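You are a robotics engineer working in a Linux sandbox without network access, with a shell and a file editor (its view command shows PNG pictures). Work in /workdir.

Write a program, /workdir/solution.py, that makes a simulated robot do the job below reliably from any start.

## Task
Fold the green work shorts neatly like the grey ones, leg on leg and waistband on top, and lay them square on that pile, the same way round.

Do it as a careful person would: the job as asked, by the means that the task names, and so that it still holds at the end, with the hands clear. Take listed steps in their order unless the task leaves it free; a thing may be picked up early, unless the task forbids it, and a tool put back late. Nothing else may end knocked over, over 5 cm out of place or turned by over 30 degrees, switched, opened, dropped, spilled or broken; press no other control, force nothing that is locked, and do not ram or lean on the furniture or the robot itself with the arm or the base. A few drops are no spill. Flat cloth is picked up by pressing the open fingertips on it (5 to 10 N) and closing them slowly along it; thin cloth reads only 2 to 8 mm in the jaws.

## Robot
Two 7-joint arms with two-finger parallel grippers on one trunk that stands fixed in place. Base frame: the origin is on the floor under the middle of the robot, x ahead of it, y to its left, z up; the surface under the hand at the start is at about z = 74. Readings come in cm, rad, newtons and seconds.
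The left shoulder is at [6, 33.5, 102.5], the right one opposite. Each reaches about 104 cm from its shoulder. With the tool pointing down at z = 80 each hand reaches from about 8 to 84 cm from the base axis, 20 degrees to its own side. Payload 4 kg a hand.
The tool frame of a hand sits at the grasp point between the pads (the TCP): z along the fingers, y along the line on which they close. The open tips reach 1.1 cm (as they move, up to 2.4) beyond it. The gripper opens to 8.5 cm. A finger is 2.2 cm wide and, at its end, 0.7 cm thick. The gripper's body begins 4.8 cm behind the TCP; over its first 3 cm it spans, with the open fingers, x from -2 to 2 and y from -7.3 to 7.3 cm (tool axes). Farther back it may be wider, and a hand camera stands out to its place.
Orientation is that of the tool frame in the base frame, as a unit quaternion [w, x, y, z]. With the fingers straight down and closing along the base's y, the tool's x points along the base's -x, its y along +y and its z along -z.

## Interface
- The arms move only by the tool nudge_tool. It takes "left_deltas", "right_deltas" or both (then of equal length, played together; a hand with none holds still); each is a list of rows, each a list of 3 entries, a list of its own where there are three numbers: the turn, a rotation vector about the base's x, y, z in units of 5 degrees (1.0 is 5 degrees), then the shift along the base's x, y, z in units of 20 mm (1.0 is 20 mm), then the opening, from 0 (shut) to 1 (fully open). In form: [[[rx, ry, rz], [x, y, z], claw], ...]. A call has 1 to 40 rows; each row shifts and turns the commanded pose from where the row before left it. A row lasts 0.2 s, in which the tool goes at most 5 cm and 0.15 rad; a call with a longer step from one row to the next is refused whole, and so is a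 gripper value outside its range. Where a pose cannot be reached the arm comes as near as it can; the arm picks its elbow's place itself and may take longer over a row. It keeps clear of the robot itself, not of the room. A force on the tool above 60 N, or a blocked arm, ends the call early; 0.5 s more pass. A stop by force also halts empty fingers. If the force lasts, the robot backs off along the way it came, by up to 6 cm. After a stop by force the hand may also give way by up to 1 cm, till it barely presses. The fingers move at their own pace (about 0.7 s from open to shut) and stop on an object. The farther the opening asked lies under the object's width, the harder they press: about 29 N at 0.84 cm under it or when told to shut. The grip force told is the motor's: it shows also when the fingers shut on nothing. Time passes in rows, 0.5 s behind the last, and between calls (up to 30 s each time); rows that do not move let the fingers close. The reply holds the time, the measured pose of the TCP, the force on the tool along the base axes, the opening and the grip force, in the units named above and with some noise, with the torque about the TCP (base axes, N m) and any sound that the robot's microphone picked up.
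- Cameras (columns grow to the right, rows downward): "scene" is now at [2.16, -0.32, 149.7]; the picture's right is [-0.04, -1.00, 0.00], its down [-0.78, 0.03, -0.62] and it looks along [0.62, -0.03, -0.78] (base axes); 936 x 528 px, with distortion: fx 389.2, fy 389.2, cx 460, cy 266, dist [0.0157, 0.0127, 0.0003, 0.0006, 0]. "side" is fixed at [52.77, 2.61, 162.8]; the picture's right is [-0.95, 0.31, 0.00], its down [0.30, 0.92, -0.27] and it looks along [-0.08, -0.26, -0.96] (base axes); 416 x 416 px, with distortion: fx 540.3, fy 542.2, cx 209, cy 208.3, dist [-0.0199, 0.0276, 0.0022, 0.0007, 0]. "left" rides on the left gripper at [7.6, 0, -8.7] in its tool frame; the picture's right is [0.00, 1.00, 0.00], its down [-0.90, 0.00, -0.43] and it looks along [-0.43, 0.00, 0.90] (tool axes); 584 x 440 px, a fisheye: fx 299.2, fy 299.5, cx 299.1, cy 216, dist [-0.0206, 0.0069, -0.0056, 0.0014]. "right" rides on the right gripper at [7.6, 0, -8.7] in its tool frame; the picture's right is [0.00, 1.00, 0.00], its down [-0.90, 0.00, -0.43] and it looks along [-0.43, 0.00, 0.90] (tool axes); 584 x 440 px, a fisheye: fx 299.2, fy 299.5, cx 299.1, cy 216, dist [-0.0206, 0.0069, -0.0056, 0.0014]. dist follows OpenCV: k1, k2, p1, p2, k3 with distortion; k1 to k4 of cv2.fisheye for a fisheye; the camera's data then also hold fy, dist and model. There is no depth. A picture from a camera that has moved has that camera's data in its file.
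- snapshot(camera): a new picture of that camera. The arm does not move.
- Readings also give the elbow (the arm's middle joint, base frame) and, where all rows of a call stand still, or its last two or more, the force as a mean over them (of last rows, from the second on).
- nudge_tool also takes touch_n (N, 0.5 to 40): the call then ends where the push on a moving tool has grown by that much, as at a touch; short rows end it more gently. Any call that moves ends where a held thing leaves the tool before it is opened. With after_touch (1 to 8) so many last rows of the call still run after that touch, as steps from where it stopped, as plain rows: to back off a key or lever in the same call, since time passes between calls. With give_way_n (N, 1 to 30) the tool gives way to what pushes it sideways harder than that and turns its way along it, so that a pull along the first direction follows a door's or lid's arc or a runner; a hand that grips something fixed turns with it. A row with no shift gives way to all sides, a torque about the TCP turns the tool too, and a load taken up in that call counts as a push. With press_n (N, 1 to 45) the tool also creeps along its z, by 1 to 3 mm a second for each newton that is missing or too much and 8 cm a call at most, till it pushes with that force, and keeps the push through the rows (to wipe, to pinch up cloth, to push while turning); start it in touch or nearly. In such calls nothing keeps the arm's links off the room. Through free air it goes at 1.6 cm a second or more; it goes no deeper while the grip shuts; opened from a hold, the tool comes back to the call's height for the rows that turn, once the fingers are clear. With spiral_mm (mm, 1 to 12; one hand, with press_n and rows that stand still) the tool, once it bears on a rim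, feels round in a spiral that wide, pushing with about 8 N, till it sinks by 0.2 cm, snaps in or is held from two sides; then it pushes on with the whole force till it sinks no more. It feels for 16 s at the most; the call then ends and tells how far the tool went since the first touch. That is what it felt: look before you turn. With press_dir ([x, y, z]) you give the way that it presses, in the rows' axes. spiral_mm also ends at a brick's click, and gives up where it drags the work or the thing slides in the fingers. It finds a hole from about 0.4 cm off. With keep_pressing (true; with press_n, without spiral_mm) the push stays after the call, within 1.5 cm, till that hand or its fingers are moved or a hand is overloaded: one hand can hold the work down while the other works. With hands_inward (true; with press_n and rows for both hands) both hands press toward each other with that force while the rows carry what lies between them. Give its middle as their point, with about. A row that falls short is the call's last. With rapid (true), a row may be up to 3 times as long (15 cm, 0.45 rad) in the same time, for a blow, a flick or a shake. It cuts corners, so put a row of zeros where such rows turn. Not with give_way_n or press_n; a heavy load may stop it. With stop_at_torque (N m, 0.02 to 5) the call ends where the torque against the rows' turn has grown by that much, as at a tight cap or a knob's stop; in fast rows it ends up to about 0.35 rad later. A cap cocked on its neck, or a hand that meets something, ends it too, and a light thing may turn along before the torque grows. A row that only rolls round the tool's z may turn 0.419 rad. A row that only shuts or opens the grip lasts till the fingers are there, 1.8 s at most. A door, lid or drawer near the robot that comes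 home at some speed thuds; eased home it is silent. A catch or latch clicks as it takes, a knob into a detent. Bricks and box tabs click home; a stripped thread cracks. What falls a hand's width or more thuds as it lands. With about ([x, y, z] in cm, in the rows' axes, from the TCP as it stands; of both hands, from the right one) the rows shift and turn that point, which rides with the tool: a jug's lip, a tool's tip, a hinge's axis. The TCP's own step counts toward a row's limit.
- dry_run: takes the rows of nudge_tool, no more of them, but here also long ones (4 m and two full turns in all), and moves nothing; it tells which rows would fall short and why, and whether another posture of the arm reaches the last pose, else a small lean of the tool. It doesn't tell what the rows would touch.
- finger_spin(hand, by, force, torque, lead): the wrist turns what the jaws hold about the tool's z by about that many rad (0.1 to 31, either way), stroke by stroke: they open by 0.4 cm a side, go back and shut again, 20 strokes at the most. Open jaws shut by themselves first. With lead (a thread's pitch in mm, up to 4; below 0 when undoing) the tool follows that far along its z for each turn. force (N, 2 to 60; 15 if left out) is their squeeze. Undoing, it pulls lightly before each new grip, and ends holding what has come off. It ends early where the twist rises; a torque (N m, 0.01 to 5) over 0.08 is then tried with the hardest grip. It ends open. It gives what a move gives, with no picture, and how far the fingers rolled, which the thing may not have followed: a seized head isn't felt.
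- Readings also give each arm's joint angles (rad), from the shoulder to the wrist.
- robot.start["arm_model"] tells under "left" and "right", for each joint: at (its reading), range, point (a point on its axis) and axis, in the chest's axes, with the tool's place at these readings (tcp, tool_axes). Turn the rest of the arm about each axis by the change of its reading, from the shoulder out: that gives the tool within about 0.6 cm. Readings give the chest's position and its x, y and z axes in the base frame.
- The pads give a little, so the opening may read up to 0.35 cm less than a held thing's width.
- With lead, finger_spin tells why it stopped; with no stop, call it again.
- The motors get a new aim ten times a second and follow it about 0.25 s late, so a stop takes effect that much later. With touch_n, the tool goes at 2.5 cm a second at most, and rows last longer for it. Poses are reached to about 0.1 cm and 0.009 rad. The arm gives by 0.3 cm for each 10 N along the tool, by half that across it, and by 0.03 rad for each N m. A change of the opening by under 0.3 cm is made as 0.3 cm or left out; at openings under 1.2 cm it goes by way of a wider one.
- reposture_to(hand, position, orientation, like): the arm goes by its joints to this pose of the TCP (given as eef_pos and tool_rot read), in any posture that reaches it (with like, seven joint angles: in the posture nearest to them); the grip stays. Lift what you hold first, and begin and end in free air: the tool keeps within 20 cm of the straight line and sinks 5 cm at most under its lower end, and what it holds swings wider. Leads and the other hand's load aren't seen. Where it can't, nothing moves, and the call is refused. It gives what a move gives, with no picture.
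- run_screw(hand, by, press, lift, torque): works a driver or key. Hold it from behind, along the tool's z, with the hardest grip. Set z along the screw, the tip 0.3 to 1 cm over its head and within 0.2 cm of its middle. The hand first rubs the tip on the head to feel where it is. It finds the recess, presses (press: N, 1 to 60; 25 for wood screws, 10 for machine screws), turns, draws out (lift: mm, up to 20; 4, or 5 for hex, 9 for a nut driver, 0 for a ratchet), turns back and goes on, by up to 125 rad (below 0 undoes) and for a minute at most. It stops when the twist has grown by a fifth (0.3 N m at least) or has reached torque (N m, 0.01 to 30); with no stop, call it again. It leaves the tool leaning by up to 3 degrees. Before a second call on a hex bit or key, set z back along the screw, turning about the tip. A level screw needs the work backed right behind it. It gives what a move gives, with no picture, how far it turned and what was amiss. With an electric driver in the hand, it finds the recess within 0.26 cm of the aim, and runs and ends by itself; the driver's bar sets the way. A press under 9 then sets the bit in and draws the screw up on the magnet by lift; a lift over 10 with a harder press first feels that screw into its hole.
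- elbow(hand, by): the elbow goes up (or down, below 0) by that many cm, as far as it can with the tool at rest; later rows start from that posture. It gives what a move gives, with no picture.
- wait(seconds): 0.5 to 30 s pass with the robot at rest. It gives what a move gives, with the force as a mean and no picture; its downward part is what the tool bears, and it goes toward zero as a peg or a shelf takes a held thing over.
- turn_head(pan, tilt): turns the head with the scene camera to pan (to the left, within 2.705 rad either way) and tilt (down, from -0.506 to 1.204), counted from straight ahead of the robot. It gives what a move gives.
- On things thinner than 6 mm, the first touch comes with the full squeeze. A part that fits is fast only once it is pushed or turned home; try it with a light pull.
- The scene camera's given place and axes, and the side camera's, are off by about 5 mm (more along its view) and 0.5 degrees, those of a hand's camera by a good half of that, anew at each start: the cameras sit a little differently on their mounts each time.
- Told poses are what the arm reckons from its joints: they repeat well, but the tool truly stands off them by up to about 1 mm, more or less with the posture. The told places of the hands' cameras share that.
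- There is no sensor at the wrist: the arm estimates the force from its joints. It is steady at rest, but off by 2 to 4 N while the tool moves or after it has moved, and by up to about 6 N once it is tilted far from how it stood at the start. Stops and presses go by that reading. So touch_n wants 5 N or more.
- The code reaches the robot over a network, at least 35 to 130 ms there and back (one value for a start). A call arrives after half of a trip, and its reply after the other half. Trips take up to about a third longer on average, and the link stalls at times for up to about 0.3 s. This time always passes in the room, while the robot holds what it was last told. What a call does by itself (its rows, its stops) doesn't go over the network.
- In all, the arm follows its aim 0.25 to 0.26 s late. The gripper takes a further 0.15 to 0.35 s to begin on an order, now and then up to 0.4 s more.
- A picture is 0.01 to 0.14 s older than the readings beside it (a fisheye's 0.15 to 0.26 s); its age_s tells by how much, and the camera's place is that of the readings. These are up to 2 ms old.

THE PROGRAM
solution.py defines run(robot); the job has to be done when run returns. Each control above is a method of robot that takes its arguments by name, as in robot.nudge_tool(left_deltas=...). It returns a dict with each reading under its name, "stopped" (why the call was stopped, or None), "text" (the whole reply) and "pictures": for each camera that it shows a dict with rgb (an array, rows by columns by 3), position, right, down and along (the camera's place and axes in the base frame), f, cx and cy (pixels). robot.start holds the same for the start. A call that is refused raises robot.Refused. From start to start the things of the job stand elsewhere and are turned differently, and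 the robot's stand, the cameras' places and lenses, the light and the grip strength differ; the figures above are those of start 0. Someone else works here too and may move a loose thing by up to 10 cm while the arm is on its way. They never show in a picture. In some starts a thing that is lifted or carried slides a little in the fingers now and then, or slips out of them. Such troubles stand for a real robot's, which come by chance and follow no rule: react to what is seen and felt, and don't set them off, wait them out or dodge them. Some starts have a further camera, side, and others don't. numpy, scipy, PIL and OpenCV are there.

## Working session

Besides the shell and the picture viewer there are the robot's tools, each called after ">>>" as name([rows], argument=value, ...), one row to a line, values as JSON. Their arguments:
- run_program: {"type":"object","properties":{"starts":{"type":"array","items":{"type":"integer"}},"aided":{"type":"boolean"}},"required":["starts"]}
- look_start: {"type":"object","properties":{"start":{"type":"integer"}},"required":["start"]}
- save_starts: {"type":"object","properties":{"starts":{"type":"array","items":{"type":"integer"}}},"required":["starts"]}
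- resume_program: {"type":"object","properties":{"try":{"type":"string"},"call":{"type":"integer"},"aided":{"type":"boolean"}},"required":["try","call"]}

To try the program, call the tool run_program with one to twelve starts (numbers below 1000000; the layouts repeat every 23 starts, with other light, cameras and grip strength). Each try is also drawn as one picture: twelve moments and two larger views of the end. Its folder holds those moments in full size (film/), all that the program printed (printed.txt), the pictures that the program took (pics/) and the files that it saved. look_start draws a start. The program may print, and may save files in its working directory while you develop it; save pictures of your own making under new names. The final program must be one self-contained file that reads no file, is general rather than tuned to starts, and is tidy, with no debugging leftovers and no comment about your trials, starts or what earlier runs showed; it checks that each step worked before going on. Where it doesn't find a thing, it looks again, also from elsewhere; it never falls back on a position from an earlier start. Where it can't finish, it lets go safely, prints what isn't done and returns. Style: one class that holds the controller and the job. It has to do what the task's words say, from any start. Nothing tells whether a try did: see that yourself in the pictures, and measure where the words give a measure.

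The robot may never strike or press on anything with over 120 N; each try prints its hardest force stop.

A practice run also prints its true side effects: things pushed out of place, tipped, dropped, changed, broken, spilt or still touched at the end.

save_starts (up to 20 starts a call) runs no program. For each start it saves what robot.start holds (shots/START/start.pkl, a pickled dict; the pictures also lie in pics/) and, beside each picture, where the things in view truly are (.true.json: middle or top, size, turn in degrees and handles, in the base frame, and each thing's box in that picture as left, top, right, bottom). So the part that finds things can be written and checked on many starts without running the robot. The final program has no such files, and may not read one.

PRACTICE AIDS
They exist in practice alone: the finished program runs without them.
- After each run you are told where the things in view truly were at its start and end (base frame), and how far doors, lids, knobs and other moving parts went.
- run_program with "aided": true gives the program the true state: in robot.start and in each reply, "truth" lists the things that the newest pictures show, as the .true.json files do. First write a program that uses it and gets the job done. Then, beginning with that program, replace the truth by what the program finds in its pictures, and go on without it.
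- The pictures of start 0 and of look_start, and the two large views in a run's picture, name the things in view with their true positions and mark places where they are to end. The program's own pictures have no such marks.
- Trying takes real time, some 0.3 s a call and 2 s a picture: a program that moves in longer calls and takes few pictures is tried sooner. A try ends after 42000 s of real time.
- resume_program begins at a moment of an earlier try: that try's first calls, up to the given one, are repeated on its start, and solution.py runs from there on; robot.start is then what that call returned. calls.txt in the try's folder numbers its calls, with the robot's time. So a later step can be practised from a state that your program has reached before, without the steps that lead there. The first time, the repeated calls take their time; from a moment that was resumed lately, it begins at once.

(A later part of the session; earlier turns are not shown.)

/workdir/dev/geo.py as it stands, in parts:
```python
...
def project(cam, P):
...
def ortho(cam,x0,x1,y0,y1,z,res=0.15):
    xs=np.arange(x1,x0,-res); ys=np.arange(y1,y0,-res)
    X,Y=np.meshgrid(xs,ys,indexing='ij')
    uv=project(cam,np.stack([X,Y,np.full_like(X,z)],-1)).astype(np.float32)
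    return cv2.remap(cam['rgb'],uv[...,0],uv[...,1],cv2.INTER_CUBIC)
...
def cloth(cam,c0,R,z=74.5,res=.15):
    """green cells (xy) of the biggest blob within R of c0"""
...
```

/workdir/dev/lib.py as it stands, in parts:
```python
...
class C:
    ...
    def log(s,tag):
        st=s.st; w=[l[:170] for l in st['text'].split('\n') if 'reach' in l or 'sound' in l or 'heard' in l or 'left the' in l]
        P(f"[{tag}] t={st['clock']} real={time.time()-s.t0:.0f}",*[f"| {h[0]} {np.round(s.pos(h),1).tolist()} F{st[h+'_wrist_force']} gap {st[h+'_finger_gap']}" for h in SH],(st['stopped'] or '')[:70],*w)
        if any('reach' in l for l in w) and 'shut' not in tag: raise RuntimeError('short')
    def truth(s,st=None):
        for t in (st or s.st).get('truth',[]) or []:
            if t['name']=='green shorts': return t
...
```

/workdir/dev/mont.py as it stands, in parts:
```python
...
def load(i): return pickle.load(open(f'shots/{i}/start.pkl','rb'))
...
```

>>> run_program(starts=[12,13,14,15,16,17,18,19,20,21,22,28], aided=true)

```text
start 12: the program crashed; ended at 11 s after 5 calls; force stops 0; side effects: none; picture: runs/032_start12/film.png
truly, at the start (base frame, cm): green shorts middle [57.8, 3.8, 77.3], its own corners (two of the hem, then the upper outer ends) [[52.9, 3.4, 74.1], [56.8, -7.7, 74.1], [67.7, -5.9, 74.4], [65.9, 9.1, 74.3]], the middle of its top edge [62.0, -2.9, 74.1], 18% lying open; notched end middle [45.1, 42.5, 82.5], turned -81.0 degrees; plain end middle [44.3, 47.2, 82.5], turned -81.0 degrees; sample box middle [63.3, 45.7, 82.6], turned -81.0 degrees
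truly, at the end (base frame, cm): green shorts middle [57.8, 3.8, 77.3], its own corners (two of the hem, then the upper outer ends) [[52.9, 3.4, 74.1], [56.8, -7.7, 74.1], [67.7, -5.9, 74.4], [65.9, 9.1, 74.3]], the middle of its top edge [62.0, -2.9, 74.1], 18% lying open; notched end middle [45.1, 42.5, 82.5], turned -81.0 degrees
Traceback (most recent call last):
  File "solution.py", line 176, in run
    P(p); t=max(p,key=lambda t:t['centre'][2]); q=np.array(t['centre'][:2]); yaw=t['yaw']+90
            ~~~^^^^^^^^^^^^^^^^^^^^^^^^^^^^^^^
ValueError: max() iterable argument is empty

start 13: the program ran to its end; ended at 14 s after 7 calls; force stops 0; side effects: none; picture: runs/032_start13/film.png
truly, at the start (base frame, cm): green shorts middle [49.9, 5.1, 77.3], its own corners (two of the hem, then the upper outer ends) [[45.3, 6.6, 74.1], [44.7, -5.2, 74.1], [55.5, -7.6, 74.4], [59.4, 7.0, 74.3]], the middle of its top edge [51.4, -2.7, 74.1], 19% lying open; notched end middle [40.5, 47.8, 82.5], turned -85.0 degrees; sample box middle [58.9, 49.7, 82.6], turned -85.0 degrees; folded grey shorts middle [54.0, -41.3, 76.4], turned -84.0 degrees; plain end middle [40.1, 52.6, 82.5], turned -85.0 degrees; folded grey shorts middle [52.3, -43.0, 74.8], turned -87.0 degrees
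truly, at the end (base frame, cm): green shorts middle [49.9, 5.1, 77.3], its own corners (two of the hem, then the upper outer ends) [[45.3, 6.6, 74.1], [44.7, -5.2, 74.1], [55.5, -7.6, 74.4], [59.4, 7.0, 74.3]], the middle of its top edge [51.4, -2.7, 74.1], 19% lying open; folded grey shorts middle [54.0, -41.3, 76.4], turned -84.0 degrees; folded grey shorts middle [52.3, -43.0, 74.8], turned -87.0 degrees; plain end middle [40.1, 52.6, 82.5], turned -85.0 degrees; notched end middle [40.5, 47.8, 82.5], turned -85.0 degrees; plywood back middle [40.2, 70.8, 81.1], turned -85.0 degrees

start 14: the program ran to its end; ended at 14 s after 7 calls; force stops 0; side effects: none; picture: runs/032_start14/film.png
truly, at the start (base frame, cm): green shorts middle [42.0, -10.2, 77.3], its own corners (two of the hem, then the upper outer ends) [[37.3, -8.9, 74.1], [37.1, -20.7, 74.1], [47.8, -22.8, 74.4], [51.4, -8.1, 74.3]], the middle of its top edge [43.6, -18.0, 74.1], 19% lying open; folded grey shorts middle [41.8, -59.6, 76.4], turned -90.0 degrees; folded grey shorts middle [39.9, -61.0, 74.8], turned -93.0 degrees; notched end middle [37.5, 30.5, 82.5], turned -91.0 degrees; plain end middle [37.6, 35.3, 82.5], turned -91.0 degrees; sample box middle [56.0, 30.5, 82.6], turned -91.0 degrees
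truly, at the end (base frame, cm): green shorts middle [42.0, -10.2, 77.3], its own corners (two of the hem, then the upper outer ends) [[37.3, -8.9, 74.1], [37.1, -20.7, 74.1], [47.8, -22.8, 74.4], [51.4, -8.1, 74.3]], the middle of its top edge [43.6, -18.0, 74.1], 19% lying open; folded grey shorts middle [41.8, -59.6, 76.4], turned -90.0 degrees; folded grey shorts middle [39.9, -61.0, 74.8], turned -93.0 degrees; plywood back middle [39.5, 53.3, 81.1], turned -91.0 degrees; plain end middle [37.6, 35.3, 82.5], turned -91.0 degrees; notched end middle [37.5, 30.5, 82.5], turned -91.0 degrees

start 15: the program ran to its end; ended at 15 s after 7 calls; force stops 0; side effects: none; picture: runs/032_start15/film.png
truly, at the start (base frame, cm): green shorts middle [56.8, 3.1, 77.3], its own corners (two of the hem, then the upper outer ends) [[52.4, 5.3, 74.1], [49.7, -6.1, 74.1], [59.8, -10.5, 74.4], [66.4, 3.2, 74.3]], the middle of its top edge [56.7, -4.9, 74.1], 19% lying open; folded grey shorts middle [51.2, -44.8, 76.4], turned -92.0 degrees; folded grey shorts middle [49.3, -46.2, 74.8], turned -95.0 degrees; notched end middle [50.6, 45.4, 82.5], turned -94.0 degrees; plain end middle [50.9, 50.2, 82.5], turned -94.0 degrees
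truly, at the end (base frame, cm): green shorts middle [56.8, 3.1, 77.3], its own corners (two of the hem, then the upper outer ends) [[52.4, 5.3, 74.1], [49.7, -6.1, 74.1], [59.8, -10.5, 74.4], [66.4, 3.2, 74.3]], the middle of its top edge [56.7, -4.9, 74.1], 19% lying open; folded grey shorts middle [51.2, -44.8, 76.4], turned -92.0 degrees; folded grey shorts middle [49.3, -46.2, 74.8], turned -95.0 degrees; plain end middle [50.9, 50.2, 82.5], turned -94.0 degrees; notched end middle [50.6, 45.4, 82.5], turned -94.0 degrees

start 16: the program ran to its end; ended at 14 s after 7 calls; force stops 0; side effects: none; picture: runs/032_start16/film.png
truly, at the start (base frame, cm): green shorts middle [46.4, 11.0, 77.3], its own corners (two of the hem, then the upper outer ends) [[41.6, 10.5, 74.1], [45.6, -0.6, 74.1], [56.4, 1.3, 74.4], [54.5, 16.3, 74.3]], the middle of its top edge [50.7, 4.3, 74.1], 19% lying open; sample box middle [55.3, 51.8, 82.6], turned -90.0 degrees; notched end middle [36.8, 51.4, 82.5], turned -90.0 degrees; plain end middle [36.8, 56.2, 82.5], turned -90.0 degrees; folded grey shorts middle [42.9, -38.6, 76.4], turned -89.0 degrees; folded grey shorts middle [41.0, -40.1, 74.8], turned -91.0 degrees
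truly, at the end (base frame, cm): green shorts middle [46.4, 11.0, 77.3], its own corners (two of the hem, then the upper outer ends) [[41.6, 10.5, 74.1], [45.6, -0.6, 74.1], [56.4, 1.3, 74.4], [54.5, 16.3, 74.3]], the middle of its top edge [50.7, 4.3, 74.1], 19% lying open; folded grey shorts middle [42.9, -38.6, 76.4], turned -89.0 degrees; folded grey shorts middle [41.0, -40.1, 74.8], turned -91.0 degrees; notched end middle [36.8, 51.4, 82.5], turned -90.0 degrees; plain end middle [36.8, 56.2, 82.5], turned -90.0 degrees; plywood back middle [38.3, 74.3, 81.1], turned -90.0 degrees; sample box middle [55.3, 51.8, 82.6], turned -90.0 degrees

start 17: the program ran to its end; ended at 16 s after 7 calls; force stops 0; side effects: none; picture: runs/032_start17/film.png
truly, at the start (base frame, cm): green shorts middle [52.0, -0.2, 77.3], its own corners (two of the hem, then the upper outer ends) [[47.1, -0.4, 74.1], [50.5, -11.7, 74.1], [61.5, -10.3, 74.4], [60.3, 4.8, 74.3]], the middle of its top edge [55.9, -7.1, 74.1], 19% lying open; notched end middle [55.9, 42.5, 82.5], turned -99.0 degrees; plain end middle [56.6, 47.2, 82.5], turned -99.0 degrees; sample box middle [74.2, 39.9, 82.6], turned -99.0 degrees; folded grey shorts middle [47.3, -47.3, 76.4], turned -98.0 degrees
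truly, at the end (base frame, cm): green shorts middle [52.0, -0.2, 77.3], its own corners (two of the hem, then the upper outer ends) [[47.1, -0.4, 74.1], [50.5, -11.7, 74.1], [61.5, -10.3, 74.4], [60.3, 4.8, 74.3]], the middle of its top edge [55.9, -7.1, 74.1], 19% lying open; folded grey shorts middle [47.3, -47.3, 76.4], turned -98.0 degrees; folded grey shorts middle [45.2, -48.5, 74.8], turned -101.0 degrees

start 18: the program crashed; ended at 10 s after 5 calls; force stops 0; side effects: none; picture: runs/032_start18/film.png
truly, at the start (base frame, cm): green shorts middle [62.0, 29.3, 77.3], its own corners (two of the hem, then the upper outer ends) [[57.5, 27.6, 74.1], [64.2, 18.0, 74.1], [74.2, 22.7, 74.4], [68.4, 36.6, 74.3]], the middle of its top edge [67.9, 24.0, 74.1], 19% lying open; sample box middle [43.3, 68.5, 82.6], turned -55.0 degrees; notched end middle [28.4, 57.5, 82.5], turned -55.0 degrees; plain end middle [25.6, 61.4, 82.5], turned -55.0 degrees
truly, at the end (base frame, cm): green shorts middle [62.0, 29.3, 77.3], its own corners (two of the hem, then the upper outer ends) [[57.5, 27.6, 74.1], [64.2, 18.0, 74.1], [74.2, 22.7, 74.4], [68.4, 36.6, 74.3]], the middle of its top edge [67.9, 24.0, 74.1], 19% lying open; notched end middle [28.4, 57.5, 82.5], turned -55.0 degrees
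Traceback (most recent call last):
  File "solution.py", line 176, in run
    P(p); t=max(p,key=lambda t:t['centre'][2]); q=np.array(t['centre'][:2]); yaw=t['yaw']+90
            ~~~^^^^^^^^^^^^^^^^^^^^^^^^^^^^^^^
ValueError: max() iterable argument is empty

start 19: the program ran to its end; ended at 17 s after 7 calls; force stops 0; side effects: none; picture: runs/032_start19/film.png
truly, at the start (base frame, cm): green shorts middle [51.5, -25.6, 77.3], its own corners (two of the hem, then the upper outer ends) [[47.5, -22.9, 74.1], [43.6, -34.0, 74.1], [53.2, -39.4, 74.4], [61.2, -26.5, 74.3]], the middle of its top edge [50.7, -33.5, 74.1], 18% lying open; notched end middle [53.6, 15.2, 82.5], turned -104.0 degrees; folded grey shorts middle [38.1, -73.6, 76.4], turned -103.0 degrees; folded grey shorts middle [35.9, -74.6, 74.8], turned -105.0 degrees; plain end middle [54.8, 19.9, 82.5], turned -104.0 degrees; sample box middle [71.7, 11.2, 82.6], turned -104.0 degrees
truly, at the end (base frame, cm): green shorts middle [51.5, -25.6, 77.3], its own corners (two of the hem, then the upper outer ends) [[47.5, -22.9, 74.1], [43.6, -34.0, 74.1], [53.2, -39.4, 74.4], [61.2, -26.5, 74.3]], the middle of its top edge [50.7, -33.5, 74.1], 18% lying open; folded grey shorts middle [38.1, -73.6, 76.4], turned -103.0 degrees; folded grey shorts middle [35.9, -74.6, 74.8], turned -105.0 degrees

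start 20: the program ran to its end; ended at 16 s after 7 calls; force stops 0; side effects: none; picture: runs/032_start20/film.png
truly, at the start (base frame, cm): green shorts middle [62.0, -21.0, 77.3], its own corners (two of the hem, then the upper outer ends) [[57.9, -18.4, 74.1], [54.2, -29.6, 74.1], [63.8, -34.8, 74.4], [71.6, -21.8, 74.3]], the middle of its top edge [61.2, -29.0, 74.1], 19% lying open; notched end middle [52.5, 25.3, 82.5], turned -96.0 degrees; folded grey shorts middle [49.9, -64.9, 76.4], turned -94.0 degrees; folded grey shorts middle [47.9, -66.2, 74.8], turned -97.0 degrees; plain end middle [53.0, 30.0, 82.5], turned -96.0 degrees; sample box middle [71.0, 23.8, 82.6], turned -96.0 degrees
truly, at the end (base frame, cm): green shorts middle [62.0, -21.0, 77.3], its own corners (two of the hem, then the upper outer ends) [[57.9, -18.4, 74.1], [54.2, -29.6, 74.1], [63.8, -34.8, 74.4], [71.6, -21.8, 74.3]], the middle of its top edge [61.2, -29.0, 74.1], 19% lying open; folded grey shorts middle [49.9, -64.9, 76.4], turned -94.0 degrees; folded grey shorts middle [47.9, -66.2, 74.8], turned -97.0 degrees

start 21: the program ran to its end; ended at 17 s after 7 calls; force stops 0; side effects: none; picture: runs/032_start21/film.png
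truly, at the start (base frame, cm): green shorts middle [59.9, -25.5, 77.3], its own corners (two of the hem, then the upper outer ends) [[55.4, -23.5, 74.1], [53.5, -35.1, 74.1], [63.8, -38.8, 74.4], [69.5, -24.8, 74.3]], the middle of its top edge [60.4, -33.4, 74.1], 19% lying open; notched end middle [56.0, 20.7, 82.5], turned -104.0 degrees; folded grey shorts middle [40.5, -68.2, 76.4], turned -103.0 degrees; plain end middle [57.1, 25.3, 82.5], turned -104.0 degrees; folded grey shorts middle [38.3, -69.1, 74.8], turned -105.0 degrees
truly, at the end (base frame, cm): green shorts middle [59.9, -25.5, 77.3], its own corners (two of the hem, then the upper outer ends) [[55.4, -23.5, 74.1], [53.5, -35.1, 74.1], [63.8, -38.8, 74.4], [69.5, -24.8, 74.3]], the middle of its top edge [60.4, -33.4, 74.1], 19% lying open; folded grey shorts middle [40.5, -68.2, 76.4], turned -103.0 degrees; folded grey shorts middle [38.3, -69.1, 74.8], turned -105.0 degrees

start 22: the program crashed; ended at 12 s after 5 calls; force stops 0; side effects: none; picture: runs/032_start22/film.png
truly, at the start (base frame, cm): green shorts middle [54.2, -21.9, 77.3], its own corners (two of the hem, then the upper outer ends) [[50.0, -19.4, 74.1], [46.7, -30.7, 74.1], [56.6, -35.5, 74.4], [63.9, -22.2, 74.3]], the middle of its top edge [53.8, -29.8, 74.1], 19% lying open; notched end middle [46.3, 18.1, 82.5], turned -93.0 degrees; sample box middle [64.8, 17.6, 82.6], turned -93.0 degrees; plain end middle [46.5, 22.9, 82.5], turned -93.0 degrees
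truly, at the end (base frame, cm): green shorts middle [54.2, -21.9, 77.3], its own corners (two of the hem, then the upper outer ends) [[50.0, -19.4, 74.1], [46.7, -30.7, 74.1], [56.6, -35.5, 74.4], [63.9, -22.2, 74.3]], the middle of its top edge [53.8, -29.8, 74.1], 19% lying open; notched end middle [46.3, 18.1, 82.5], turned -93.0 degrees
Traceback (most recent call last):
  File "solution.py", line 176, in run
    P(p); t=max(p,key=lambda t:t['centre'][2]); q=np.array(t['centre'][:2]); yaw=t['yaw']+90
            ~~~^^^^^^^^^^^^^^^^^^^^^^^^^^^^^^^
ValueError: max() iterable argument is empty

start 28: the program crashed; ended at 10 s after 5 calls; force stops 0; side effects: none; picture: runs/032_start28/film.png
truly, at the start (base frame, cm): green shorts middle [62.2, 38.5, 77.3], its own corners (two of the hem, then the upper outer ends) [[57.3, 37.9, 74.1], [61.6, 26.9, 74.1], [72.4, 29.1, 74.4], [70.1, 44.1, 74.3]], the middle of its top edge [66.7, 31.9, 74.1], 18% lying open; notched end middle [35.9, 70.8, 82.5], turned -57.0 degrees; plain end middle [33.3, 74.8, 82.5], turned -57.0 degrees; sample box middle [51.3, 81.1, 82.6], turned -57.0 degrees
truly, at the end (base frame, cm): green shorts middle [62.2, 38.5, 77.3], its own corners (two of the hem, then the upper outer ends) [[57.3, 37.9, 74.1], [61.6, 26.9, 74.1], [72.4, 29.1, 74.4], [70.1, 44.1, 74.3]], the middle of its top edge [66.7, 31.9, 74.1], 18% lying open; notched end middle [35.9, 70.8, 82.5], turned -57.0 degrees
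Traceback (most recent call last):
  File "solution.py", line 176, in run
    P(p); t=max(p,key=lambda t:t['centre'][2]); q=np.array(t['centre'][:2]); yaw=t['yaw']+90
            ~~~^^^^^^^^^^^^^^^^^^^^^^^^^^^^^^^
ValueError: max() iterable argument is empty
```

```bash
cd /workdir; python - <<'E'
import pickle,glob,cv2,numpy as np,sys
sys.path.insert(0,'dev')
from geo import *
ims=[]
for s in (0,5,6,8,14,16):
    p=pickle.load(open(glob.glob(f'runs/03[12]_start{s}/p01*')[0],'rb')); ims.append(cv2.resize(p['rgb'][:,:,::-1],(624,352)))
row=[]
for s in (0,2,9,13):
    p=pickle.load(open(glob.glob(f'runs/03[12]_start{s}/p02*')[0],'rb')); t=p['truth']; c=t['centre']
    im=ortho(p,c[0]-18,c[0]+18,c[1]-18,c[1]+18,74.5,36/468)[:468,:468,::-1].copy()
    for k,q in enumerate(t['own_corners']): cv2.circle(im,(int((c[1]+18-q[1])*13),int((c[0]+18-q[0])*13)),5,(0,0,255) if k<2 else (255,0,0),1)
    row.append(im)
cv2.imwrite('out/a.png',np.vstack([np.hstack(ims[:3]),np.hstack(ims[3:]),np.hstack(row)]))
E
```

```text
(no output)
```

View /workdir/out/a.png

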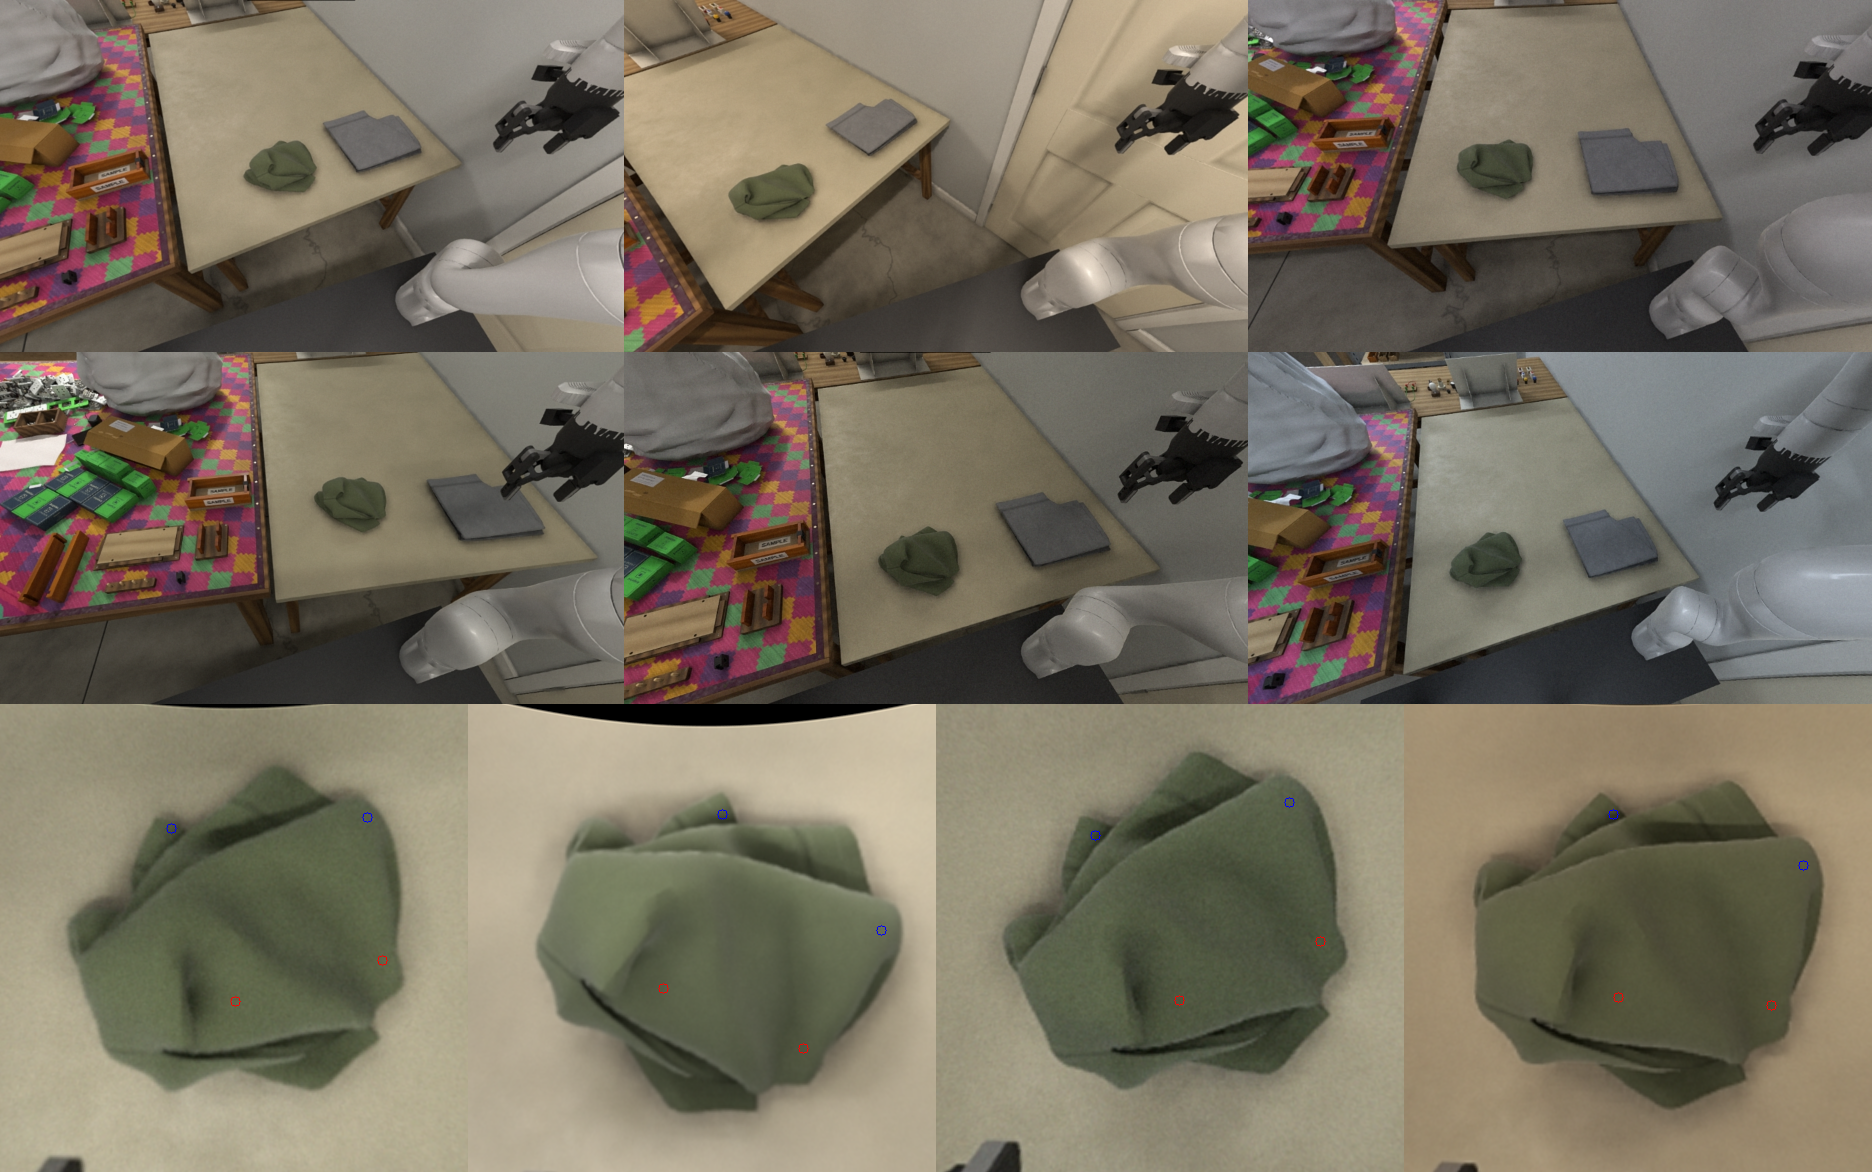

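```bash
cd /workdir; cat > dev/z.py <<'E'
import sys,pickle,glob,cv2,numpy as np
sys.path.insert(0,'/workdir/dev')
from geo import *
def U(a): return np.array([np.cos(np.radians(a)),np.sin(np.radians(a))])
ims=[]
for s in (0,14,16):
    d=glob.glob(f'runs/03[12]_start{s}')[0]; p=pickle.load(open(glob.glob(d+'/p03*')[0],'rb'))
    T=sorted([t for t in pickle.load(open(d+'/truth.pkl','rb')) if 'grey' in t['name']],key=lambda t:-t['centre'][2])
    c=np.array(T[0]['centre'][:2]); y=T[0]['yaw']+90; g=np.arange(20,-20,-1/15)
    X,Y=np.meshgrid(g,g,indexing='ij'); Q=c+X[...,None]*U(y)+Y[...,None]*U(y+90)
    uv=project(p,np.dstack([Q,np.full_like(X,77.0)])).astype(np.float32)
    im=cv2.remap(p['rgb'],uv[...,0],uv[...,1],cv2.INTER_CUBIC)[:,:,::-1].copy()
    for t,col in zip(T,[(0,0,255),(255,0,0)]):
        q=np.array([np.array(t['centre'][:2])+a*13.9*U(t['yaw']+90)+b*15.85*U(t['yaw'])-c for a,b in((1,1),(1,-1),(-1,-1),(-1,1))])
        cv2.polylines(im,[np.int32(np.c_[20-q@U(y+90),20-q@U(y)]*15)],True,col,1)
    for k in range(-15,16,5):
        cv2.line(im,((20-k)*15,0),((20-k)*15,12),(0,0,0)); cv2.line(im,(0,(20-k)*15),(12,(20-k)*15),(0,0,0))
    ims.append(im); print(p['position'])
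cv2.imwrite('out/a.png',np.hstack(ims))
E
python dev/z.py
```

```text
[ 60.75 -45.71 114.23]
[ 39.46 -54.81 113.87]
[ 39.74 -35.31 114.35]
```

View /workdir/out/a.png

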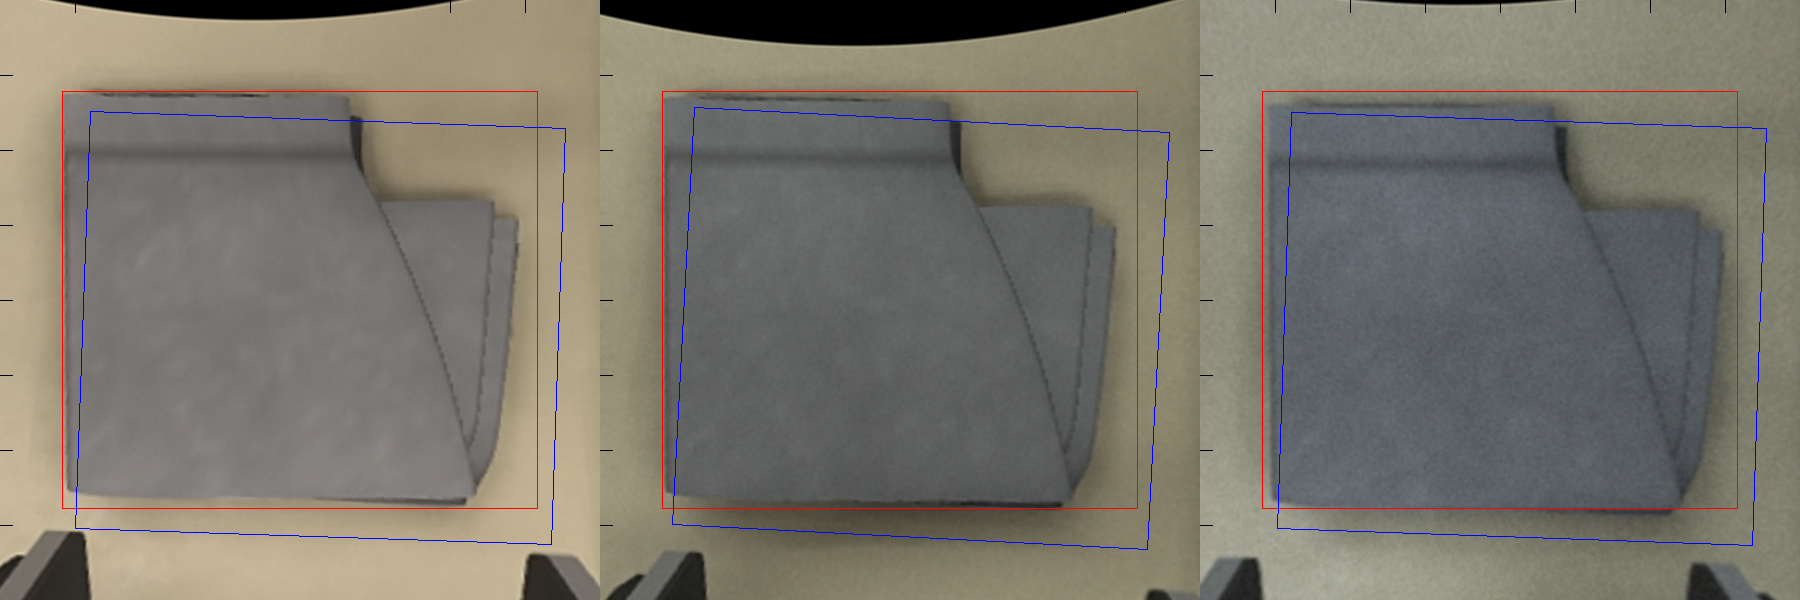

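```bash
cd /workdir; python - <<'E'
import pickle,glob,numpy as np
for s in (16,4,13,6,8):
    d=glob.glob(f'runs/03[12]_start{s}')[0]
    for f in sorted(glob.glob(d+'/p0[13]*')):
        st=pickle.load(open(f,'rb'))['st']; print(s,f[-14:],st['right_elbow'],st['right_eef_pos'],st['left_elbow'])
print(st.keys()); print(st['text'][:600])
E
grep -h "touch\|taut" runs/013_start126/log.txt | cut -c1-330; grep -l "left the\|slip" runs/*/log.txt | head
```

```text
[taut] t=59.8 real=122 | l [57.7, 19.6, 125.4] F[-1.0, -5.0, 1.1] gap 0.2 | r [57.9, -25.5, 136.0] F[-0.1, 4.6, -2.3] gap 0.4 stopped in row 2 (left hand): the force on the tool changed by as much
taut 46.3761091511567Traceback (most recent call last):
  File "<stdin>", line 5, in <module>
KeyError: 'right_elbow'
```

```bash
cd /workdir; python - <<'E'
import pickle,glob,numpy as np
st=pickle.load(open(glob.glob('runs/032_start16/p01*')[0],'rb'))['st']; print({k:v for k,v in st.items() if k!='truth'})
st=pickle.load(open('shots/0/start.pkl','rb')); print(list(st)); 
import pprint; pprint.pprint(st['arm_model']['right'],width=200)
E
```

```text
{'stopped': None, 'text': 'taken', 'taken': ''}
['stopped', 'text', 'clock', 'left_eef_pos', 'left_tool_rot', 'left_wrist_force', 'left_moment', 'left_finger_gap', 'left_grip_force', 'left_joint angles', 'left_elbow', 'right_eef_pos', 'right_tool_rot', 'right_wrist_force', 'right_moment', 'right_finger_gap', 'right_grip_force', 'right_joint angles', 'right_elbow', 'chest position', 'chest axes', 'head pan, tilt', 'pictures', 'arm_model']
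{'at': [-0.73985, 0.68766, -1.50186, 1.605, 0.69045, 1.49959, 2.34031],
 'axis': [[0.0, 0.0, 1.0], [0.6741, 0.7386, 0.0], [-0.4688, 0.4279, -0.7728], [-0.523, 0.5706, 0.6332], [-0.6954, -0.7152, 0.0701], [-0.7171, 0.697, -0.0027], [-0.0027, 0.0011, 1.0]],
 'point': [[6.0, -33.0, -12.84], [5.64, -33.4, 0.0], [15.07, -42.87, 16.26], [24.6, -51.51, 32.92], [38.76, -36.24, 31.86], [46.11, -28.65, 31.12], [46.15, -28.66, 14.37]],
 'range': [[-3.05433, 3.05433], [-2.19911, 2.19911], [-3.05433, 3.05433], [0.03491, 2.53073], [-3.05433, 3.05433], [-2.04204, 2.04204], [-3.05433, 3.05433]],
 'slides': [False, False, False, False, False, False, False],
 'tcp': [46.19, -28.67, 0.17],
 'tool_axes': [[-1.0, 0.0016, -0.0027], [0.0016, 1.0, -0.0011], [0.0027, -0.0011, -1.0]]}
```

```bash
cd /workdir; mkdir -p dev/src; cat > dev/src/00_head.py <<'E'
"""Fold the green shorts like the grey ones and lay them square on their pile.

Lengths are in cm and angles in degrees, in the robot's base frame unless a name says otherwise.
"""
import cv2
import numpy as np
from scipy.ndimage import map_coordinates
from scipy.optimize import least_squares
from scipy.spatial.transform import Rotation

HANDS = ("left", "right")
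SHOULDER = {"left": np.array([6.0, 33.5, 102.5]), "right": np.array([6.0, -33.5, 102.5])}
UPPER_ARM, FOREARM = 42.0, 31.4
WRIST_TO_TIP = 33.35            # wrist centre to the shut fingertips
TCP_TO_TIP = 2.4
JAW = 8.5                       # widest opening
TABLE = 74.0                    # height of the table top
PILE = 77.2                     # height of the top of the pile
TRANSIT = 88.0                  # fingertips at this height pass over everything on the tables
CELL = 0.2                      # grid of the top views

# One leg of the shorts as (way down from the waist, way out from the centre seam).
LEG = np.array([[0, 0], [0, 18.3], [4, 18.6], [14, 23.6], [26, 27.6], [34, 28.8], [45.5, 29.6], [45.5, 5], [30, 0]])


class ShortsFolder:
    """Controller and job.

    A pose is [x, y, z, heading, lean x, lean y]: the place of the shut fingertips, the direction
    in which the hand's camera stands out (the jaws close across it) and the way the fingers lean.
    A frame is (origin, yaw). A shape is the top view of a piece of cloth (see shape_of).
    """

    def __init__(self, robot):
        self.robot = robot
        self.reading = robot.start
        self.heading = {"left": -180.0, "right": 180.0}
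        self.opening = {hand: JAW for hand in HANDS}
        self.held = {}              # hand -> direction of the cloth in its jaws, from its heading
        self.table = None           # frame at the table's near left corner
        self.table_width = None
        self.pile = None            # measures of the pile (see measure_parcel)
        self.work = None            # frame at the middle of the seam as it is laid down
        self.gaze = None

    # ---------------------------------------------------------------- geometry

    @staticmethod
    def unit(angle):
        return np.array([np.cos(np.radians(angle)), np.sin(np.radians(angle))])

    @staticmethod
    def bearing(vector):
        return float(np.degrees(np.arctan2(vector[1], vector[0])))

    @staticmethod
    def wrap(angle, about=0.0):
        return (angle - about + 180) % 360 - 180 + about

    def out_of(self, frame, points):
        """Base coordinates of points given in a frame."""
        origin, yaw = frame
        return origin + np.asarray(points, float) @ np.array([self.unit(yaw), self.unit(yaw + 90)])

    def into(self, frame, points):
        """A frame's coordinates of points given in the base frame."""
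        origin, yaw = frame
        return (np.asarray(points, float)[..., :2] - origin) @ np.array([self.unit(yaw), self.unit(yaw + 90)]).T

    def spot(self, frame, ahead, aside, height):
        return np.array([*self.out_of(frame, [ahead, aside]), height])

E
cat > dev/src/20_sight.py <<'E'
    # ------------------------------------------------------------------- sight

    @staticmethod
    def project(camera, points):
        """Pixels at which a camera sees points."""
        offset = np.asarray(points, float) - np.asarray(camera["position"])
        x, y, z = (offset @ np.asarray(camera[axis]) for axis in ("right", "down", "along"))
        k = list(camera.get("dist", [0] * 5))
        if camera.get("model") == "fisheye":
            radius = np.maximum(np.hypot(x, y), 1e-9)
            angle = np.arctan2(radius, z)
            scale = angle * np.polyval([*k[3::-1], 1], angle ** 2) / radius
            u, v = x * scale, y * scale
        else:
            a, b = x / np.maximum(z, 1e-3), y / np.maximum(z, 1e-3)
            r2 = np.minimum(a * a + b * b, 9)
            scale = np.polyval([k[4], k[1], k[0], 1], r2)
            u = a * scale + 2 * k[2] * a * b + k[3] * (r2 + 2 * a * a)
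            v = b * scale + k[2] * (r2 + 2 * b * b) + 2 * k[3] * a * b
        return np.stack([camera["cx"] + camera["f"] * u, camera["cy"] + camera.get("fy", camera["f"]) * v], -1)

    @staticmethod
    def colours(camera):
        """Masks of table top, green and grey, told apart by how their hue differs from the table's."""
        red, green, blue = np.log(cv2.GaussianBlur(camera["rgb"].astype(np.float32), (0, 0), 1.0) + 2).transpose(2, 0, 1)
        tint, cool = red + blue - 2 * green, blue - red
        beige = (tint > -0.24) & (tint < -0.03) & (cool < -0.04) & (cool > -0.45) & (green > np.log(80))
        if beige.sum() < 500:
            beige = green >= np.median(green)
        tint, cool, light = (image - np.median(image[beige]) for image in (tint, cool, green))
        return {"table": (abs(tint) < 0.06) & (abs(cool) < 0.08) & (light > -0.45),
                "green": (tint < -0.11) & (tint > -0.55) & (abs(cool) < 0.25) & (green > np.log(22)),
                "grey": (tint > 0.02) & (cool > 0.11) & (light < 0.1)}

    def top_view(self, camera, image, corner, size, height, cell=CELL):
        """An image resampled on a level plane; rows run along x and columns along y from a corner."""
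        steps = np.arange(0, size, cell)
        x, y = np.meshgrid(corner[0] + steps, corner[1] + steps, indexing="ij")
        pixels = self.project(camera, np.dstack([x, y, np.full_like(x, height)]))
        pixels = np.clip(pixels, -10, 1e4).astype(np.float32)
        return cv2.remap(image.astype(np.float32), pixels[..., 0], pixels[..., 1], cv2.INTER_LINEAR), np.dstack([x, y])

    @staticmethod
    def largest(mask):
        """The largest blob of a mask, with its holes filled, and its outline as (row, column)."""
        mask = cv2.morphologyEx(mask.astype(np.uint8), cv2.MORPH_OPEN, np.ones((3, 3), np.uint8))
        outlines = cv2.findContours(mask, cv2.RETR_EXTERNAL, cv2.CHAIN_APPROX_NONE)[0]
        if not outlines:
            return mask, np.zeros((0, 2))
        outline = max(outlines, key=cv2.contourArea)
        return cv2.drawContours(np.zeros_like(mask), [outline], -1, 1, -1), outline[:, 0, ::-1].astype(float)

    def shape_of(self, camera, colour, centre, radius, height):
        """Top view of the largest thing of a colour on the table around a centre, or None."""
        corner = np.asarray(centre[:2], float) - radius
        view, grid = self.top_view(camera, self.colours(camera)[colour], corner, 2 * radius, height)
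        local = self.into(self.table, grid)
        mask, outline = self.largest((view > 0.5) & (local[..., 1] < 0.5) & (local[..., 1] > -self.table_width))
        if mask.sum() * CELL ** 2 < 6:
            return None
        depth = cv2.distanceTransform(mask, cv2.DIST_L2, 5) - cv2.distanceTransform(1 - mask, cv2.DIST_L2, 5)
        return {"corner": corner, "cells": grid[mask > 0], "edge": corner + outline * CELL,
                "area": mask.sum() * CELL ** 2, "depth": cv2.GaussianBlur(depth * CELL, (0, 0), 1.0)}

    @staticmethod
    def depth_in(shape, points):
        """How far points lie inside a shape (below 0: outside)."""
        return map_coordinates(shape["depth"], ((np.atleast_2d(points) - shape["corner"]) / CELL).T, order=1, mode="nearest")

    def inward_at(self, shape, point, radius=4.0):
        cells = shape["cells"]
        return self.bearing(cells[np.linalg.norm(cells - point, axis=1) < radius].mean(0) - point)

    def tip_toward(self, shape, direction, near=None, within=8.0):
        """The point of a shape that stands out farthest in a direction, and the way inward from it."""
        edge = shape["edge"]
        if near is not None:
            edge = edge[np.linalg.norm(edge - near, axis=1) < within]
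        if len(edge) < 5:
            raise RuntimeError("the cloth is not where it was")
        reach = edge @ self.unit(direction)
        close = edge[reach > reach.max() - 0.25]
        point = close[np.linalg.norm(close - edge[reach.argmax()], axis=1) < 2].mean(0)
        return point, self.inward_at(shape, point)

    def sharp_tips(self, shape):
        """The tips of a shape as (point, way inward), the sharpest first."""
        edge, cells = shape["edge"], shape["cells"]
        cover = np.array([(np.linalg.norm(cells - point, axis=1) < 2.0).sum() for point in edge], float)
        tips = []
        for point in edge[np.argsort(cover)[:len(edge) // 3]]:
            if all(np.linalg.norm(point - other) > 5 for other, _ in tips):
                tips.append((point, self.inward_at(shape, point, 3.0)))
        return tips

    def edge_line(self, points, direction):
        """Direction and one point of the straight line along which most of the points lie."""
        dx, dy, x, y = cv2.fitLine(np.float32(points), cv2.DIST_HUBER, 0.3, 0.01, 0.01).ravel()
        return (self.bearing([dx, dy]) - direction + 90) % 180 - 90 + direction, np.array([x, y], float)

    def find_table(self, camera):
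        """Take the table's frame and width from a picture; tell whether it shows them."""
        corner, cell = np.array([0.0, -130.0]), 0.5
        colours = self.colours(camera)
        view, _ = self.top_view(camera, colours["table"], corner, 240, TABLE, cell)
        solid = cv2.morphologyEx(np.uint8(view > 0.5), cv2.MORPH_OPEN, np.ones((7, 7), np.uint8))
        mask, outline = self.largest(solid)
        if mask.sum() * cell ** 2 < 4000:
            return False
        edge = corner + outline * cell
        turns = np.arange(-45, 45.0)
        piles = [sum((np.bincount(np.int32(axis - axis.min())) ** 2).sum() for axis in self.into((0, yaw), edge).T)
                 for yaw in turns]
        yaw = turns[np.argmax(piles)]
        ahead, aside = self.into((0, yaw), edge).T
        front = ahead < np.percentile(ahead, 3) + 60
        sides = []
        for values in (ahead[front], -aside[front], aside[front]):
            values = values[values < np.percentile(values, 2) + 25]
            mode = values.min() + 1 + np.convolve(np.bincount(np.int32(values - values.min())), [1, 1]).argmax() - 1
            sides.append(np.median(values[abs(values - mode) < 2]))
        self.table = (self.out_of((0, yaw), [sides[0], -sides[1]]), yaw)
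        self.table_width = -sides[1] - sides[2]
        return self.table_width > 70

    def measure_parcel(self, shape, yaw=None):
        """Measures of folded shorts: a frame at the corner where their two folds meet, with the
        first axis toward the waistband, and their length and width. Without a yaw to start from,
        the gap between waistband and hems tells which way round they lie."""
        edge = shape["edge"]
        if yaw is None:
            yaw = min(cv2.minAreaRect(np.float32(edge))[2] + np.arange(4) * 90,
                      key=lambda turn: (edge @ self.unit(turn - 45)).max() - shape["cells"].mean(0) @ self.unit(turn - 45))
        for _ in range(3):
            ahead, aside = self.into((0, yaw), edge).T
            along, across = (ahead - ahead.min()) / np.ptp(ahead), (aside.max() - aside) / np.ptp(aside)
            side_yaw, side = self.edge_line(edge[(across < 0.25) & (abs(along - 0.5) < 0.36)], yaw)
            fold_yaw, fold = self.edge_line(edge[(along < 0.25) & (abs(across - 0.46) < 0.33)], yaw + 90)
            yaw = (side_yaw + fold_yaw - 90) / 2
        frame = (self.out_of((0, yaw), [fold @ self.unit(yaw), side @ self.unit(yaw + 90)]), self.wrap(yaw))
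        ahead, aside = self.into(frame, edge).T
        band = (ahead > 0.7 * ahead.max()) & (aside < -2.5) & (aside > -14)
        return {"frame": frame, "length": float(np.median(ahead[band])) if band.any() else 0.0,
                "width": float(-np.percentile(aside, 2)), "skew": fold_yaw - 90 - side_yaw}

    def fit_leg(self, shape, frame, parts):
        """Fit stretches of one leg's outline (index pairs of LEG) to a shape. The frame sits at the
        middle of the waist, the leg lies to its right. Gives it and each stretch's depths in the cloth."""
        stretches = [np.linspace(LEG[a], LEG[b], 3 + int(np.linalg.norm(LEG[a] - LEG[b]) / 1.5))[1:-1] * [1, -1]
                     for a, b in parts]
        points = np.vstack(stretches)
        fit = least_squares(lambda p: self.depth_in(shape, self.out_of((p[:2], p[2]), points)),
                            [*frame[0], frame[1]], loss="soft_l1", f_scale=0.5, x_scale=[1, 1, 2], diff_step=None)
        frame = (fit.x[:2], fit.x[2])
        return frame, [self.depth_in(shape, self.out_of(frame, stretch)) for stretch in stretches]

E
cat > dev/t_survey.py <<'E'
import pickle,glob,sys
src=''.join(open(f'/workdir/dev/src/{f}').read() for f in ('00_head.py','20_sight.py')); exec(src)
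class R: start={}
for d in sorted(glob.glob('/workdir/runs/03[12]_start*'),key=lambda d:int(d.split('start')[1])):
    s=ShortsFolder(R); p=pickle.load(open(glob.glob(d+'/p01*')[0],'rb')); ok=s.find_table(p)
    c=s.out_of(s.table,[40,-s.table_width/2])
    g=s.shape_of(p,'green',c,60,TABLE+3); sh=s.shape_of(p,'grey',c,60,PILE); m=s.measure_parcel(sh)
    o=f"{d.split('start')[1]:>2} {ok} yaw {s.table[1]:.0f} w {s.table_width:.1f} heap {s.into(s.table,g['cells'].mean(0)).round(0)} {g['area']:.0f} pile {s.into(s.table,m['frame'][0]).round(1)} {m['frame'][1]-s.table[1]:.1f} L{m['length']:.1f} W{m['width']:.1f} sk{m['skew']:.1f}"
    f=glob.glob(d+'/p03*')
    if f:
        T=max([t for t in pickle.load(open(d+'/truth.pkl','rb')) if 'grey' in t['name']],key=lambda t:t['centre'][2]); F=(np.array(T['centre'][:2]),T['yaw']+90)
        h=s.measure_parcel(s.shape_of(pickle.load(open(f[0],'rb')),'grey',F[0],22,PILE),m['frame'][1])
        o+=f" | scene {s.into(F,m['frame'][0]).round(1)} hand {s.into(F,h['frame'][0]).round(1)} {h['frame'][1]-F[1]:.1f} L{h['length']:.1f} W{h['width']:.1f} sk{h['skew']:.1f}"
    h=s.shape_of(pickle.load(open(glob.glob(d+'/p02*')[0],'rb')),'green',g['cells'].mean(0),22,TABLE+.7)
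    W=np.array(p['truth']['own_corners'][3][:2]); o+=f" tips {[round(float(np.linalg.norm(t-W))) for t,_ in s.sharp_tips(h)[:3]]}"
    print(o)
E
python dev/t_survey.py
```

```text
Traceback (most recent call last):
  File "/workdir/dev/t_survey.py", line 7, in <module>
    g=s.shape_of(p,'green',c,60,TABLE+3); sh=s.shape_of(p,'grey',c,60,PILE); m=s.measure_parcel(sh)
                                                                               ~~~~~~~~~~~~~~~~^^^^
  File "<string>", line 209, in measure_parcel
  File "<string>", line 170, in edge_line
cv2.error: OpenCV(4.12.0) /io/opencv/modules/imgproc/src/linefit.cpp:50: error: (-215:Assertion failed) count > 0 in function 'fitLine2D_wods'
```

```bash
cd /workdir; cat > dev/z.py <<'E'
import pickle,glob,sys
src=''.join(open(f'/workdir/dev/src/{f}').read() for f in ('00_head.py','20_sight.py')); exec(src)
class R: start={}
ims=[]
for k in (0,5,6,8,14,16,1,2,3,18,19,21):
    d=glob.glob(f'/workdir/runs/03[12]_start{k}')[0]
    s=ShortsFolder(R); p=pickle.load(open(glob.glob(d+'/p01*')[0],'rb')); ok=s.find_table(p); c=s.colours(p)
    im=np.dstack([c['grey']*255,c['green']*255+c['table']*110,c['table']*110]).astype(np.uint8)
    if s.table:
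        q=s.out_of(s.table,[[0,0],[100,0],[100,-s.table_width],[0,-s.table_width]]); cv2.polylines(im,[np.int32(s.project(p,np.c_[q,[74]*4]))],True,(0,0,255),2)
    ims.append(cv2.resize(im,(400,226)))
cv2.imwrite('out/a.png',np.vstack([np.hstack(ims[i:i+4]) for i in (0,4,8)]))
E
python dev/z.py
```

```text
(no output)
```

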